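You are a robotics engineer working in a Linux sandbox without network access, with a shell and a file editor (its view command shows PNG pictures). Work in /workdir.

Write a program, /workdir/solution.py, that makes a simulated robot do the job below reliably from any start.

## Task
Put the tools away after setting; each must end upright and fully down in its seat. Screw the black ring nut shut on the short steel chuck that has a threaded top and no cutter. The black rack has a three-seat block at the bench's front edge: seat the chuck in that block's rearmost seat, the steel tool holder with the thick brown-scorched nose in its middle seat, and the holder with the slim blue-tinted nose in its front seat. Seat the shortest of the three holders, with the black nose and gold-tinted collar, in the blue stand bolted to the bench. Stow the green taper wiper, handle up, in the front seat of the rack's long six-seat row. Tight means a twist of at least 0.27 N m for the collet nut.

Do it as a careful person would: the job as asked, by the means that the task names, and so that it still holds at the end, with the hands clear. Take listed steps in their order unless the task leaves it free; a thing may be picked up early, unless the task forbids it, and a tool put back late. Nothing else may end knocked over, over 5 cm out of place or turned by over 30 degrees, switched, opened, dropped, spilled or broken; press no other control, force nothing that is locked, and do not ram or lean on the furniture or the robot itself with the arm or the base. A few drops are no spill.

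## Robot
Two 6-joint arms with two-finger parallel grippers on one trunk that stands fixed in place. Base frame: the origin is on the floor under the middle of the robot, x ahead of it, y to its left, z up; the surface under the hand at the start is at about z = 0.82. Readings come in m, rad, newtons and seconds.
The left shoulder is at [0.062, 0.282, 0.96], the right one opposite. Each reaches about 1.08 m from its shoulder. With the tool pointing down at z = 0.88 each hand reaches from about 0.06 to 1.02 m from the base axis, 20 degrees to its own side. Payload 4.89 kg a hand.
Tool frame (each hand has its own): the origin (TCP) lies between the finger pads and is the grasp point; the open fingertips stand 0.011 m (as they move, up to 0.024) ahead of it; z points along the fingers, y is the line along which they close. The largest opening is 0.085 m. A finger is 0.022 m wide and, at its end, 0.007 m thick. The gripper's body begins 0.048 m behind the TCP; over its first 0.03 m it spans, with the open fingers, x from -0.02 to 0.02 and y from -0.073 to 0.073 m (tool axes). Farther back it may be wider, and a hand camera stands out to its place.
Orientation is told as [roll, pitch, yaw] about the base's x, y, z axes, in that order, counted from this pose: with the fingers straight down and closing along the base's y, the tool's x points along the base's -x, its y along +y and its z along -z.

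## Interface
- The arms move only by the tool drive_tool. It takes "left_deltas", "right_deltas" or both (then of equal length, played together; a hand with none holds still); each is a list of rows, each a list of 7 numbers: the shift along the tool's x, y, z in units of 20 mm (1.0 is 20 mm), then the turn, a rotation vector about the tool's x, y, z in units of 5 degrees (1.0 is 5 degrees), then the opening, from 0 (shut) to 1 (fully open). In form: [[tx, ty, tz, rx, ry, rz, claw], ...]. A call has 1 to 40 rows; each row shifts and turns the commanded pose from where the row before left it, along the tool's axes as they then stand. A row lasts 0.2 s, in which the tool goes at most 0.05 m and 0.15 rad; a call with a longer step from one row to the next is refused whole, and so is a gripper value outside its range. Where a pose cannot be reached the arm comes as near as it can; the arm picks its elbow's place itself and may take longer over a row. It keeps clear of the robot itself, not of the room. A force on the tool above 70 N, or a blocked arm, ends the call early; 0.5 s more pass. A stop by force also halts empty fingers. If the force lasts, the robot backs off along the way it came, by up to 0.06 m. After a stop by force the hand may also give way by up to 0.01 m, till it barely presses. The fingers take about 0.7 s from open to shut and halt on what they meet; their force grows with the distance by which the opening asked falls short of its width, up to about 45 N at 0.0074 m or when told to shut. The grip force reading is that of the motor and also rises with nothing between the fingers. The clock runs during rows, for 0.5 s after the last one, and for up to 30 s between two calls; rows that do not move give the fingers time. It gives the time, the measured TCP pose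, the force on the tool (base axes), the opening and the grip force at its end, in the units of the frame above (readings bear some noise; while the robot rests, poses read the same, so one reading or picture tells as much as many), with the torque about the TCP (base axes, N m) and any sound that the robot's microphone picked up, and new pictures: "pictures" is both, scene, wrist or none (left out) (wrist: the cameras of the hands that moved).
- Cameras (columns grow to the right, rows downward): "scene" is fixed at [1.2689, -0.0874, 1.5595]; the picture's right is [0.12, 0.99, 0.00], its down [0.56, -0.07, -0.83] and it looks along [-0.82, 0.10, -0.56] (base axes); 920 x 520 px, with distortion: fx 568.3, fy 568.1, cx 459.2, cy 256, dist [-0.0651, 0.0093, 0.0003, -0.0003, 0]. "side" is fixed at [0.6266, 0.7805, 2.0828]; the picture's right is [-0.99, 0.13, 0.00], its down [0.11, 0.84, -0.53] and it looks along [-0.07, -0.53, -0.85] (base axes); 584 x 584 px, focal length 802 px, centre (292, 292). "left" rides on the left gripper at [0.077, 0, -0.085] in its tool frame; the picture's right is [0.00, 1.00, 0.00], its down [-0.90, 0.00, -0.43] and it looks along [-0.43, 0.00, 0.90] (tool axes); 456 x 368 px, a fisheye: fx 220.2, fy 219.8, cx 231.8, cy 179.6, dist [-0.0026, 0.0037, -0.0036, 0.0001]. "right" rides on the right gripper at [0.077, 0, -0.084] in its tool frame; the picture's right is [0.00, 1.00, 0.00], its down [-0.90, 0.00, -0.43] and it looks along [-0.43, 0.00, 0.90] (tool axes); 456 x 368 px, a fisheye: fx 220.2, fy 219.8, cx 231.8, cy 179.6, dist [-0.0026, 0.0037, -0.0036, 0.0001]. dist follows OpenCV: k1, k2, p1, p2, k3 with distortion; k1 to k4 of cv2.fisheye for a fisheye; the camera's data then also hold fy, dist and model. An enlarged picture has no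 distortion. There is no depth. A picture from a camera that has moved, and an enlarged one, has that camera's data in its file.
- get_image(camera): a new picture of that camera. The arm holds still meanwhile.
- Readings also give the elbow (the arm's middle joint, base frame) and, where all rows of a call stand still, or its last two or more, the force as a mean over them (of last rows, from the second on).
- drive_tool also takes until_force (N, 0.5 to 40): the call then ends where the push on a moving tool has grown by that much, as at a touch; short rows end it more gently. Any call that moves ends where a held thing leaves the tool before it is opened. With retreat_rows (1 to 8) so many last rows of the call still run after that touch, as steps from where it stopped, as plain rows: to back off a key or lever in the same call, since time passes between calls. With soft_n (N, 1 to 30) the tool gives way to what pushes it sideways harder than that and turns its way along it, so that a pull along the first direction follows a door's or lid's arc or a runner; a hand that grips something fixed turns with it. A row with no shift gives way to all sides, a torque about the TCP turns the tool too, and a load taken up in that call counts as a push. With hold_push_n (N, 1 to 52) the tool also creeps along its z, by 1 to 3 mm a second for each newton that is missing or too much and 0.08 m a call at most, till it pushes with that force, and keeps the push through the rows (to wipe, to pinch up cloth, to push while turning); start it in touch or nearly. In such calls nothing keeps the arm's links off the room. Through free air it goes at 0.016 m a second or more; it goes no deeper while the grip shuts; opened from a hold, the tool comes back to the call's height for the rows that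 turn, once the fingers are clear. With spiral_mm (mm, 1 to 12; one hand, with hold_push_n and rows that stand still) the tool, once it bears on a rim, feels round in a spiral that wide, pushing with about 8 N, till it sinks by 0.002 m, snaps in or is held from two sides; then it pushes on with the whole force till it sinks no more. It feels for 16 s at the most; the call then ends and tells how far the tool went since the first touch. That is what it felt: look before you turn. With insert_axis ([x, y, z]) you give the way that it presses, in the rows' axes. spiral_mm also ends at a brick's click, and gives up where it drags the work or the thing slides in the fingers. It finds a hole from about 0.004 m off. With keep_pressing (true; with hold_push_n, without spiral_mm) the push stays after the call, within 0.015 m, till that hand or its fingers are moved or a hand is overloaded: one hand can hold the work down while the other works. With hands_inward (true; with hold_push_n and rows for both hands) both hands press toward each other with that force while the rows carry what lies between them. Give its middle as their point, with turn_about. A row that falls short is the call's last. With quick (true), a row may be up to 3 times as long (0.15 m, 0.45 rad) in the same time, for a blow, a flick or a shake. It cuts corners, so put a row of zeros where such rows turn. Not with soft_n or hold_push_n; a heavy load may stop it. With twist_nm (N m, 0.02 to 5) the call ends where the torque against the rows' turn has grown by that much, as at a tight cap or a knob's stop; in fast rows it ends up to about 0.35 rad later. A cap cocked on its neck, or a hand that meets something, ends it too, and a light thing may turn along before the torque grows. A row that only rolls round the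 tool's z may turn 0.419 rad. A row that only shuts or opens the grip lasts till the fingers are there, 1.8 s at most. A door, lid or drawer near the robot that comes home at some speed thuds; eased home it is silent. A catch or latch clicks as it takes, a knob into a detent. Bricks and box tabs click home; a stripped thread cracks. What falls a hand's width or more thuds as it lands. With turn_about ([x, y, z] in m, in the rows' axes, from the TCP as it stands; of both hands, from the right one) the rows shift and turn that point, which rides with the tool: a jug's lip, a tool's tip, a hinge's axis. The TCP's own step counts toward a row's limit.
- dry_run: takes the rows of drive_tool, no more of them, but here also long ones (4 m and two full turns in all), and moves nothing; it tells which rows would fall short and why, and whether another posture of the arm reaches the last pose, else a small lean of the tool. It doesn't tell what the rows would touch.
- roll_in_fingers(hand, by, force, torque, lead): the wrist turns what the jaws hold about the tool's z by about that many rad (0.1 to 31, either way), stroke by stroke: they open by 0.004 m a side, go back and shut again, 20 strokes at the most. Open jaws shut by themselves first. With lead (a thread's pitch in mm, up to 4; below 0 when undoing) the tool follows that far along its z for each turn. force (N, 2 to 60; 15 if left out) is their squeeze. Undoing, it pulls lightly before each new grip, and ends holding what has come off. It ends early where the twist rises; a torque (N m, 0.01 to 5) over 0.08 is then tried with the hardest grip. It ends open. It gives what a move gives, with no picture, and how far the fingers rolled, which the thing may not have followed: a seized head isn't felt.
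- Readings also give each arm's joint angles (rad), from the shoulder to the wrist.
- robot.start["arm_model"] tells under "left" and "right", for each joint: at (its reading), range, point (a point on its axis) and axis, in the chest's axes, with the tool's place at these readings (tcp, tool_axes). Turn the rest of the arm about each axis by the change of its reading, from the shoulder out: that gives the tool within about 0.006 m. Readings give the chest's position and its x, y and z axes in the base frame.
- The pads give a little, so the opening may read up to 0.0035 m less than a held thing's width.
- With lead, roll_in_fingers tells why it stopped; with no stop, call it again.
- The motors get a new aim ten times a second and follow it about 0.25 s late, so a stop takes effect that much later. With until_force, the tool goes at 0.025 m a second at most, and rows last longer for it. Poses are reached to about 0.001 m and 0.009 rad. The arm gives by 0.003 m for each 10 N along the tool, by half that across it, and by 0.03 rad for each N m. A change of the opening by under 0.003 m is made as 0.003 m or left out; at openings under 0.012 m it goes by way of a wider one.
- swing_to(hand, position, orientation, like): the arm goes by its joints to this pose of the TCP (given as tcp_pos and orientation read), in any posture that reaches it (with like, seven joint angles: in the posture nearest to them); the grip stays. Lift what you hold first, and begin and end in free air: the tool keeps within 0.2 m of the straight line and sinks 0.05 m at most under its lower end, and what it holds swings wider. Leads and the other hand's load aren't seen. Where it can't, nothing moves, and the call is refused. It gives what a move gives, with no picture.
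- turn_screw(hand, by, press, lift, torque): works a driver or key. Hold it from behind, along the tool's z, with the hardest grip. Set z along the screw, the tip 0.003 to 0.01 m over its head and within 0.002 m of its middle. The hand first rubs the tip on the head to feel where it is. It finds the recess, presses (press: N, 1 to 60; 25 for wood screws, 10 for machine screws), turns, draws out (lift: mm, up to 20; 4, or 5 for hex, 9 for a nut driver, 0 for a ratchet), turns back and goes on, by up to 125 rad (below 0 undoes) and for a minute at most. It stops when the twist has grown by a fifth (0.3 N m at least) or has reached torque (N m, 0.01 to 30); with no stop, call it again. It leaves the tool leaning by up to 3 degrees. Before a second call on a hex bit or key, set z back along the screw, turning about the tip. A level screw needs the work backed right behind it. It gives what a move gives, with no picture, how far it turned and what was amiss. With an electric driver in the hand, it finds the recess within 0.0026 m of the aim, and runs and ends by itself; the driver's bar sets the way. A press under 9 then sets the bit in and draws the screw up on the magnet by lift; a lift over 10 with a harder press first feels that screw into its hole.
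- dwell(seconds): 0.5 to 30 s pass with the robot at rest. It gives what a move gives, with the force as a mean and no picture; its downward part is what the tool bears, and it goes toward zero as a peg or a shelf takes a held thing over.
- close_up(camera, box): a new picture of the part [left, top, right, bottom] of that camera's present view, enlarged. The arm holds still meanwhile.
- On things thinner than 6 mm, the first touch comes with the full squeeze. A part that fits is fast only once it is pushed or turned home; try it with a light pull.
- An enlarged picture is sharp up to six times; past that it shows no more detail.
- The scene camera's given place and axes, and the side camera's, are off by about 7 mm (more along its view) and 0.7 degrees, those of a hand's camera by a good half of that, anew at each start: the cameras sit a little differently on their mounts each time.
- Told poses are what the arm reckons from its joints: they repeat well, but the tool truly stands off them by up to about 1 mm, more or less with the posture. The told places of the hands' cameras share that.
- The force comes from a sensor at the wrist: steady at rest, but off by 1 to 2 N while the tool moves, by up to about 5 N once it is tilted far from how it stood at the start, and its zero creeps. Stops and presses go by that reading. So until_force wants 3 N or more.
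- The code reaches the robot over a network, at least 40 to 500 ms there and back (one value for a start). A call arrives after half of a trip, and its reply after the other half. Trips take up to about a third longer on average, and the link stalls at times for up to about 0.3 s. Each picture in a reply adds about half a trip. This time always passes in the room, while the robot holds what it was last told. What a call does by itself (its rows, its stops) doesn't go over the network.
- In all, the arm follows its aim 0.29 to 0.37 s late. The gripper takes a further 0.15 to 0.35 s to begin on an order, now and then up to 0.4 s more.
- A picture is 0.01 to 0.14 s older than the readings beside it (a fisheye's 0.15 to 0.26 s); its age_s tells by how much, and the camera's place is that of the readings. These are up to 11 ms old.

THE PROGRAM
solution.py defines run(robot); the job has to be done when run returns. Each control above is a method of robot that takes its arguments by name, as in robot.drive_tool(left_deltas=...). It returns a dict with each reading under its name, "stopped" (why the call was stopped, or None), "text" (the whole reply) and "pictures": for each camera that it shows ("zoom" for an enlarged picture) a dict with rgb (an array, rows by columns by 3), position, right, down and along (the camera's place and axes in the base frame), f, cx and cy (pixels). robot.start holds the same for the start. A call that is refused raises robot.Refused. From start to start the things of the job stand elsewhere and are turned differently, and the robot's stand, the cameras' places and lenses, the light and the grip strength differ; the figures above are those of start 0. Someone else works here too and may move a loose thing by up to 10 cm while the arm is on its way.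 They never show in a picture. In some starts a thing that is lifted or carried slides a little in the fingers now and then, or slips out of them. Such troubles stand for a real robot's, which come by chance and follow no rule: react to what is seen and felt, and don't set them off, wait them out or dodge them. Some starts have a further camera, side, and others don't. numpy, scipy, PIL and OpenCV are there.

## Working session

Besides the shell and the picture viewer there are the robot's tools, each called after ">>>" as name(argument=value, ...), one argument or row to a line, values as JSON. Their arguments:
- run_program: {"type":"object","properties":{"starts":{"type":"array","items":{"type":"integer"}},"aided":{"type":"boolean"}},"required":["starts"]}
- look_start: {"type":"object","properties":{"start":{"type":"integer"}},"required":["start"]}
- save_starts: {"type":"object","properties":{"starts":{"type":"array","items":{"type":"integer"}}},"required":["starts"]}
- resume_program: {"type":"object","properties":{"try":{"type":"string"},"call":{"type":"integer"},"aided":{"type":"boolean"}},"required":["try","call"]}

Start 0 reads:
clock: 0.0
left_tcp_pos: [0.3755, 0.2889, 1.3128]
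left_orientation: [0.0, 0.0, -0.002]
left_contact_force: [0.0, 0.0, 0.0]
left_wrist_torque: [0.0, 0.0, 0.0]
left_finger_gap: 0.0852
left_grasp_force: 0.1
left_joint angles: [-0.01, -0.307, 0.0, 1.374, 1.065, 1.571, -0.01]
left_elbow: [-0.0688, 0.4119, 1.3651]
right_tcp_pos: [0.3805, -0.0752, 1.278]
right_orientation: [0.0, 0.0, 0.0]
right_contact_force: [0.0, 0.0, 0.0]
right_wrist_torque: [0.0, 0.0, 0.0]
right_finger_gap: 0.0852
right_grasp_force: 0.1
right_joint angles: [0.534, -0.038, 0.0, 1.257, 1.218, 1.571, 0.534]
right_elbow: [0.042, -0.422, 1.3849]
chest position: [-0.0001, -0.0, 0.96]
chest axes: [[1.0, -0.0002, 0.0], [0.0002, 1.0, 0.0], [0.0, 0.0, 1.0]]
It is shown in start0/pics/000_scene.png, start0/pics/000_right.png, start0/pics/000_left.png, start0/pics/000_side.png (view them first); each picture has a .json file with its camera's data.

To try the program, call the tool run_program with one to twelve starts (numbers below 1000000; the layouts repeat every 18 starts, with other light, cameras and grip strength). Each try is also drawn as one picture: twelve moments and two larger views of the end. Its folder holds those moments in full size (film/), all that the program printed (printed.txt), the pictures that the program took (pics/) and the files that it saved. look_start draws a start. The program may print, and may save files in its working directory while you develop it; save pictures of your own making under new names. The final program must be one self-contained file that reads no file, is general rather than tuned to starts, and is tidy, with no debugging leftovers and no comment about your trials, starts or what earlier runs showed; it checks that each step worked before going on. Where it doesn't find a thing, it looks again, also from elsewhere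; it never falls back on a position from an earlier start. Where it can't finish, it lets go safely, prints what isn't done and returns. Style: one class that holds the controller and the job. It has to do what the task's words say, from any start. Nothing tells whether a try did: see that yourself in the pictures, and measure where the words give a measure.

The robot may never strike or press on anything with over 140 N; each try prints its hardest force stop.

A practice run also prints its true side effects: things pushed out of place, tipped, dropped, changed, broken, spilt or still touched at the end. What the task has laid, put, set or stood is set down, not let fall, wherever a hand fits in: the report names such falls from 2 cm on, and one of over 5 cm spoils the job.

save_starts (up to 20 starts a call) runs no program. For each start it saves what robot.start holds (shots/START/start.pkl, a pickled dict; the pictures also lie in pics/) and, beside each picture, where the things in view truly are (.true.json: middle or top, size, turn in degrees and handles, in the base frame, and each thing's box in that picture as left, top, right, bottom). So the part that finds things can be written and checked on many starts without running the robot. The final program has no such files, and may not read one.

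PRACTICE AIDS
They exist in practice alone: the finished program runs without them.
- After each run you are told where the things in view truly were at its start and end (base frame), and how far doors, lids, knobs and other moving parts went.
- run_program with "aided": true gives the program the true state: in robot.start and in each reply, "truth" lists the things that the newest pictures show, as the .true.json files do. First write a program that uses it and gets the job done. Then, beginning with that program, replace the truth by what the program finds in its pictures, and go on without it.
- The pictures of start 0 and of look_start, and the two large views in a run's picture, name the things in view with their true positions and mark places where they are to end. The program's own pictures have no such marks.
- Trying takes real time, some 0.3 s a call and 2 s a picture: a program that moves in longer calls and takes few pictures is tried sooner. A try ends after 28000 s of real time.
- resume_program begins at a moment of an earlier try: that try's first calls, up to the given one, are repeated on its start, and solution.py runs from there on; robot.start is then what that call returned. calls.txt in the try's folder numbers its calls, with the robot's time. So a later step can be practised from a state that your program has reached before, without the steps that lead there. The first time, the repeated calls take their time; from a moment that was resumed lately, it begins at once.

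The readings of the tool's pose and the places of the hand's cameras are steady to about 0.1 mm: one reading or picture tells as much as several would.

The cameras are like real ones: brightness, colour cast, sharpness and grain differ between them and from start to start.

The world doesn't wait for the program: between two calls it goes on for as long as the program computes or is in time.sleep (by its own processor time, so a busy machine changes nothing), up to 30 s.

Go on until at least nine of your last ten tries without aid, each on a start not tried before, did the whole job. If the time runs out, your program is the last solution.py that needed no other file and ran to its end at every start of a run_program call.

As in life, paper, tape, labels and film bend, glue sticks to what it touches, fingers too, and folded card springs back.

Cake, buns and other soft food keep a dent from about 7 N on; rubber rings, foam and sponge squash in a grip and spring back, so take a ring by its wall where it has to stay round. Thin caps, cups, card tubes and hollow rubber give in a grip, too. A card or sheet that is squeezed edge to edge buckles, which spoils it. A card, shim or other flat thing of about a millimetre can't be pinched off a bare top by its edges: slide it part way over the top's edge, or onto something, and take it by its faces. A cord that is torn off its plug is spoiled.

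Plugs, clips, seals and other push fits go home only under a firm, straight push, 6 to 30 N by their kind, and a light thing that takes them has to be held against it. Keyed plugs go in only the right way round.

```bash
cd /workdir; ls -laR . | head -50; cat start0/pics/*.json; nproc; free -g; python3 -c "import numpy, scipy, cv2, PIL; print(numpy.__version__, scipy.__version__, cv2.__version__, PIL.__version__)"; python3 --version; pip list 2>/dev/null
```

```text
.:
total 16
drwxr-xr-x  4 agent agent 4096 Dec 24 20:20 .
drwxr-xr-x 22 root  root  4096 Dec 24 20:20 ..
drwxr-xr-x  2 agent agent 4096 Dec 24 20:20 pics
drwxr-xr-x  3 agent agent 4096 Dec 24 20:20 start0

./pics:
total 8
drwxr-xr-x 2 agent agent 4096 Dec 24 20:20 .
drwxr-xr-x 4 agent agent 4096 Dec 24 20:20 ..

./start0:
total 12
drwxr-xr-x 3 agent agent 4096 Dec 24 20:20 .
drwxr-xr-x 4 agent agent 4096 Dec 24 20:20 ..
drwxr-xr-x 2 agent agent 4096 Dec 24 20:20 pics

./start0/pics:
total 1728
drwxr-xr-x 2 agent agent   4096 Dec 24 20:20 .
drwxr-xr-x 3 agent agent   4096 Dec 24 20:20 ..
-rw-r--r-- 1 agent agent    274 Jan  1  1970 000_left.json
-rw-r--r-- 1 agent agent 209884 Jan  1  1970 000_left.png
-rw-r--r-- 1 agent agent    275 Jan  1  1970 000_right.json
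-rw-r--r-- 1 agent agent 238099 Jan  1  1970 000_right.png
-rw-r--r-- 1 agent agent    276 Jan  1  1970 000_scene.json
-rw-r--r-- 1 agent agent 726710 Jan  1  1970 000_scene.png
-rw-r--r-- 1 agent agent    198 Jan  1  1970 000_side.json
-rw-r--r-- 1 agent agent 561044 Jan  1  1970 000_side.png
{"position": [0.2996, 0.2897, 1.3974], "right": [0.0026, 1.0, -0.0001], "down": [0.9025, -0.0022, 0.4308], "along": [0.4308, -0.0012, -0.9025], "f": 220.2, "cx": 231.8, "cy": 179.6, "fy": 219.8, "dist": [-0.0026, 0.0037, -0.0036, 0.0001], "model": "fisheye", "age_s": 0.176}{"position": [0.3035, -0.0762, 1.3625], "right": [0.0019, 1.0, -0.0001], "down": [0.9025, -0.0017, 0.4307], "along": [0.4307, -0.0008, -0.9025], "f": 220.2, "cx": 231.8, "cy": 179.6, "fy": 219.8, "dist": [-0.0026, 0.0037, -0.0036, 0.0001], "model": "fisheye", "age_s": 0.218}{"position": [1.2689, -0.0874, 1.5595], "right": [0.1234, 0.9924, 0.0], "down": [0.5552, -0.069, -0.8288], "along": [-0.8225, 0.1023, -0.5595], "f": 568.3, "cx": 459.2, "cy": 256.0, "fy": 568.1, "dist": [-0.0651, 0.0093, 0.0003, -0.0003, 0], "model": "radial", "age_s": 0.041}{"position": [0.6266, 0.7805, 2.0828], "right": [-0.9915, 0.1299, 0.0], "down": [0.1099, 0.8391, -0.5327], "along": [-0.0692, -0.5282, -0.8463], "f": 802.3, "cx": 292.0, "cy": 292.0, "age_s": 0.041}2
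               total        used        free      shared  buff/cache   available
Mem:               3           0           3           0           0           3
Swap:              0           0           0
2.3.5 1.16.1 4.12.0 12.3.0
Python 3.13.15
```

View /workdir/start0/pics/000_scene.png

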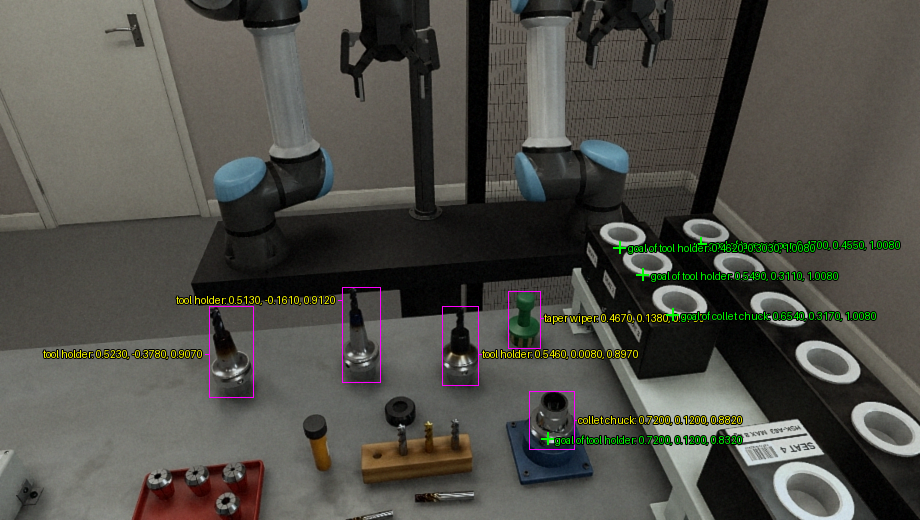

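View /workdir/start0/pics/000_right.png

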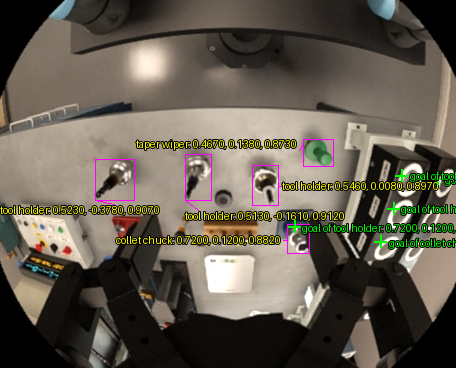

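View /workdir/start0/pics/000_left.png

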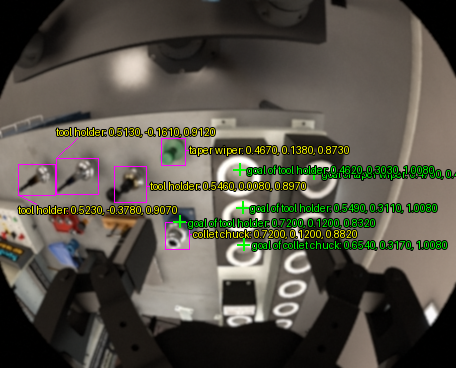

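View /workdir/start0/pics/000_side.png

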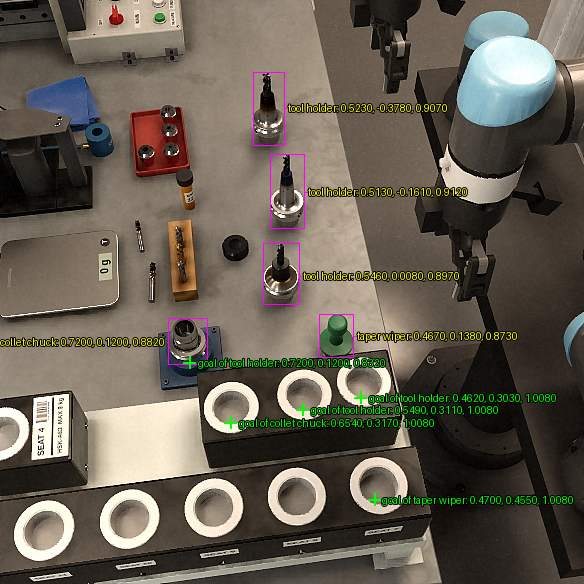

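>>> save_starts(
  starts=[0,1,2,3,4,5,6,7,8,9,10,11,12,13,14,15,16,17],
)

```text
shots/0: start.pkl, pics/000_scene.true.json, pics/000_right.true.json, pics/000_left.true.json, pics/000_side.true.json
shots/1: start.pkl, pics/000_scene.true.json, pics/000_right.true.json, pics/000_left.true.json, pics/000_side.true.json
shots/2: start.pkl, pics/000_scene.true.json, pics/000_right.true.json, pics/000_left.true.json, pics/000_side.true.json
shots/3: start.pkl, pics/000_scene.true.json, pics/000_right.true.json, pics/000_left.true.json, pics/000_side.true.json
shots/4: start.pkl, pics/000_scene.true.json, pics/000_right.true.json, pics/000_left.true.json, pics/000_side.true.json
shots/5: start.pkl, pics/000_scene.true.json, pics/000_right.true.json, pics/000_left.true.json, pics/000_side.true.json
shots/6: start.pkl, pics/000_scene.true.json, pics/000_right.true.json, pics/000_left.true.json, pics/000_side.true.json
shots/7: start.pkl, pics/000_scene.true.json, pics/000_right.true.json, pics/000_left.true.json, pics/000_side.true.json
shots/8: start.pkl, pics/000_scene.true.json, pics/000_right.true.json, pics/000_left.true.json, pics/000_side.true.json
shots/9: start.pkl, pics/000_scene.true.json, pics/000_right.true.json, pics/000_left.true.json, pics/000_side.true.json
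shots/10: start.pkl, pics/000_scene.true.json, pics/000_right.true.json, pics/000_left.true.json, pics/000_side.true.json
shots/11: start.pkl, pics/000_scene.true.json, pics/000_right.true.json, pics/000_left.true.json, pics/000_side.true.json
shots/12: start.pkl, pics/000_scene.true.json, pics/000_right.true.json, pics/000_left.true.json, pics/000_side.true.json
shots/13: start.pkl, pics/000_scene.true.json, pics/000_right.true.json, pics/000_left.true.json, pics/000_side.true.json
shots/14: start.pkl, pics/000_scene.true.json, pics/000_right.true.json, pics/000_left.true.json, pics/000_side.true.json
shots/15: start.pkl, pics/000_scene.true.json, pics/000_right.true.json, pics/000_left.true.json, pics/000_side.true.json
shots/16: start.pkl, pics/000_scene.true.json, pics/000_right.true.json, pics/000_left.true.json, pics/000_side.true.json
shots/17: start.pkl, pics/000_scene.true.json, pics/000_right.true.json, pics/000_left.true.json, pics/000_side.true.json
```

```bash
cd /workdir; ls -R shots/0 shots/1 | head -60; cat shots/0/pics/000_scene.true.json; python3 -c "
import pickle
d=pickle.load(open('shots/0/start.pkl','rb'))
for k,v in d.items():
    if k=='pictures':
        for c,p in v.items(): print(c,{a:(b if a!='rgb' else b.shape) for a,b in p.items()})
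    else: print(k,repr(v))
"
```

```text
shots/0:
pics
start.pkl

shots/0/pics:
000_left.json
000_left.png
000_left.true.json
000_right.json
000_right.png
000_right.true.json
000_scene.json
000_scene.png
000_scene.true.json
000_side.json
000_side.png
000_side.true.json

shots/1:
pics
start.pkl

shots/1/pics:
000_left.json
000_left.png
000_left.true.json
000_right.json
000_right.png
000_right.true.json
000_scene.json
000_scene.png
000_scene.true.json
000_side.json
000_side.png
000_side.true.json
{"time_s": 0.0, "things": [{"name": "collet chuck", "centre": [0.72, 0.12, 0.882], "size": [0.063, 0.063, 0.098], "yaw": -90.0, "tilt": 0, "foot_top_z": [0.833, 0.931], "box": [529, 391, 574, 449]}, {"name": "taper wiper", "centre": [0.467, 0.138, 0.873], "size": [0.06, 0.06, 0.107], "yaw": 21.0, "tilt": 0, "foot_top_z": [0.82, 0.927], "box": [508, 291, 540, 348]}, {"name": "rack seat 7", "top": [0.47, 0.455, 1.008], "size": [0.051, 0.051], "yaw": -90.0}, {"name": "rack seat 3", "top": [0.654, 0.317, 1.008], "size": [0.051, 0.051], "yaw": -90.0}, {"name": "tool holder", "centre": [0.523, -0.378, 0.907], "size": [0.063, 0.063, 0.174], "yaw": 161.0, "tilt": 0, "foot_top_z": [0.82, 0.994], "box": [209, 306, 253, 397]}, {"name": "rack seat 2", "top": [0.549, 0.311, 1.008], "size": [0.051, 0.051], "yaw": -90.0}, {"name": "tool holder", "centre": [0.513, -0.161, 0.912], "size": [0.063, 0.063, 0.185], "yaw": 80.0, "tilt": 0, "foot_top_z": [0.82, 1.005], "box": [342, 287, 380, 382]}, {"name": "rack seat 1", "top": [0.462, 0.303, 1.008], "size": [0.051, 0.051], "yaw": -90.0}, {"name": "tool holder", "centre": [0.546, 0.008, 0.897], "size": [0.063, 0.063, 0.154], "yaw": 134.0, "tilt": 0, "foot_top_z": [0.82, 0.974], "box": [442, 306, 478, 385]}, {"name": "assembly stand", "top": [0.72, 0.12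, 0.832], "size": [0.051, 0.051], "yaw": -90.0}]}stopped None
text 'clock: 0.0\nleft_tcp_pos: [0.3755, 0.2889, 1.3128]\nleft_orientation: [0.0, 0.0, -0.002]\nleft_contact_force: [0.0, 0.0, 0.0]\nleft_wrist_torque: [0.0, 0.0, 0.0]\nleft_finger_gap: 0.0852\nleft_grasp_force: 0.1\nleft_joint angles: [-0.01, -0.307, 0.0, 1.374, 1.065, 1.571, -0.01]\nleft_elbow: [-0.0688, 0.4119, 1.3651]\nright_tcp_pos: [0.3805, -0.0752, 1.278]\nright_orientation: [0.0, 0.0, 0.0]\nright_contact_force: [0.0, 0.0, 0.0]\nright_wrist_torque: [0.0, 0.0, 0.0]\nright_finger_gap: 0.0852\nright_grasp_force: 0.1\nright_joint angles: [0.534, -0.038, 0.0, 1.257, 1.218, 1.571, 0.534]\nright_elbow: [0.042, -0.422, 1.3849]\nchest position: [-0.0001, -0.0, 0.96]\nchest axes: [[1.0, -0.0002, 0.0], [0.0002, 1.0, 0.0], [0.0, 0.0, 1.0]]'
clock 0.0
left_tcp_pos [0.3755, 0.2889, 1.3128]
left_orientation [0.0, 0.0, -0.002]
left_contact_force [0.0, 0.0, 0.0]
left_wrist_torque [0.0, 0.0, 0.0]
left_finger_gap 0.0852
left_grasp_force 0.1
left_joint angles [-0.01, -0.307, 0.0, 1.374, 1.065, 1.571, -0.01]
left_elbow [-0.0688, 0.4119, 1.3651]
right_tcp_pos [0.3805, -0.0752, 1.278]
right_orientation [0.0, 0.0, 0.0]
right_contact_force [0.0, 0.0, 0.0]
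right_wrist_torque [0.0, 0.0, 0.0]
right_finger_gap 0.0852
right_grasp_force 0.1
right_joint angles [0.534, -0.038, 0.0, 1.257, 1.218, 1.571, 0.534]
right_elbow [0.042, -0.422, 1.3849]
chest position [-0.0001, -0.0, 0.96]
chest axes [[1.0, -0.0002, 0.0], [0.0002, 1.0, 0.0], [0.0, 0.0, 1.0]]
scene {'position': array([ 1.2689, -0.0874,  1.5595]), 'right': array([0.1234, 0.9924, 0.    ]), 'down': array([ 0.5552, -0.069 , -0.8288]), 'along': array([-0.8225,  0.1023, -0.5595]), 'f': 568.3, 'cx': 459.2, 'cy': 256.0, 'fy': 568.1, 'dist': array([-0.0651,  0.0093,  0.0003, -0.0003,  0.    ]), 'model': 'radial', 'age_s': 0.041, 'rgb': (520, 920, 3)}
right {'position': array([ 0.3035, -0.0762,  1.3625]), 'right': array([ 1.9e-03,  1.0e+00, -1.0e-04]), 'down': array([ 0.9025, -0.0017,  0.4307]), 'along': array([ 4.307e-01, -8.000e-04, -9.025e-01]), 'f': 220.2, 'cx': 231.8, 'cy': 179.6, 'fy': 219.8, 'dist': array([-0.0026,  0.0037, -0.0036,  0.0001]), 'model': 'fisheye', 'age_s': 0.218, 'rgb': (368, 456, 3)}
left {'position': array([0.2996, 0.2897, 1.3974]), 'right': array([ 2.6e-03,  1.0e+00, -1.0e-04]), 'down': array([ 0.9025, -0.0022,  0.4308]), 'along': array([ 0.4308, -0.0012, -0.9025]), 'f': 220.2, 'cx': 231.8, 'cy': 179.6, 'fy': 219.8, 'dist': array([-0.0026,  0.0037, -0.0036,  0.0001]), 'model': 'fisheye', 'age_s': 0.176, 'rgb': (368, 456, 3)}
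side {'position': array([0.6266, 0.7805, 2.0828]), 'right': array([-0.9915,  0.1299,  0.    ]), 'down': array([ 0.1099,  0.8391, -0.5327]), 'along': array([-0.0692, -0.5282, -0.8463]), 'f': 802.3, 'cx': 292.0, 'cy': 292.0, 'age_s': 0.041, 'rgb': (584, 584, 3)}
arm_model {'left': {'at': [-0.01012, -0.30788, 0.0, 1.37305, 1.06552, 1.57062, -0.01117], 'range': [[-2.96706, 2.96706], [-1.65806, 1.95477], [0.0, 0.0], [0.03491, 2.86234], [-1.15192, 4.76475], [-2.96706, 2.96706], [-3.05433, 3.05433]], 'point': [[0.06, 0.42, 0.0], [0.0614, 0.282, 0.0], [0.0614, 0.282, 0.0], [-0.0687, 0.4117, 0.405], [0.2742, 0.4152, 0.5949], [0.2755, 0.2882, 0.5949], [0.3756, 0.2892, 0.4949]], 'axis': [[0.0, 0.0, -1.0], [-0.0102, 0.9999, 0.0], [0.0, 0.0, 0.0], [-0.0102, 0.9999, 0.0], [0.0102, -0.9999, 0.0], [0.9999, 0.0102, 0.0002], [-0.0002, 0.0001, 1.0]], 'slides': [False, False, False, False, False, False, False], 'tcp': [0.3756, 0.2892, 0.3528], 'tool_axes': [[-1.0, 0.001, -0.0002], [0.001, 1.0, -0.0001], [0.0002, -0.0001, -1.0]]}, 'right': {'at': [0.5332, -0.03857, 0.0, 1.25664, 1.21807, 1.5708, 0.53337], 'range': [[-2.96706, 2.96706], [-1.65806, 1.95477], [0.0, 0.0], [0.03491, 2.86234], [-1.15192, 4.76475], [-2.96706, 2.96706], [-3.05433, 3.05433]], 'point': [[0.06, -0.42, 0.0], [-0.0101, -0.3012, 0.0], [-0.0101, -0.3012, 0.0], [0.0423, -0.4223, 0.4247], [0.3591, -0.2353, 0.5601], [0.2946, -0.1259, 0.5601], [0.3807, -0.0751, 0.4601]], 'axis': [[0.0, 0.0, 1.0], [-0.5083, 0.8612, 0.0], [0.0, 0.0, 0.0], [-0.5083, 0.8612, 0.0], [0.5083, -0.8612, 0.0], [-0.8612, -0.5083, 0.0], [-0.0001, 0.0, -1.0]], 'slides': [False, False, False, False, False, False, False], 'tcp': [0.3807, -0.0751, 0.3181], 'tool_axes': [[-1.0, 0.0001, 0.0001], [0.0001, 1.0, 0.0], [-0.0001, 0.0, -1.0]]}}
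```

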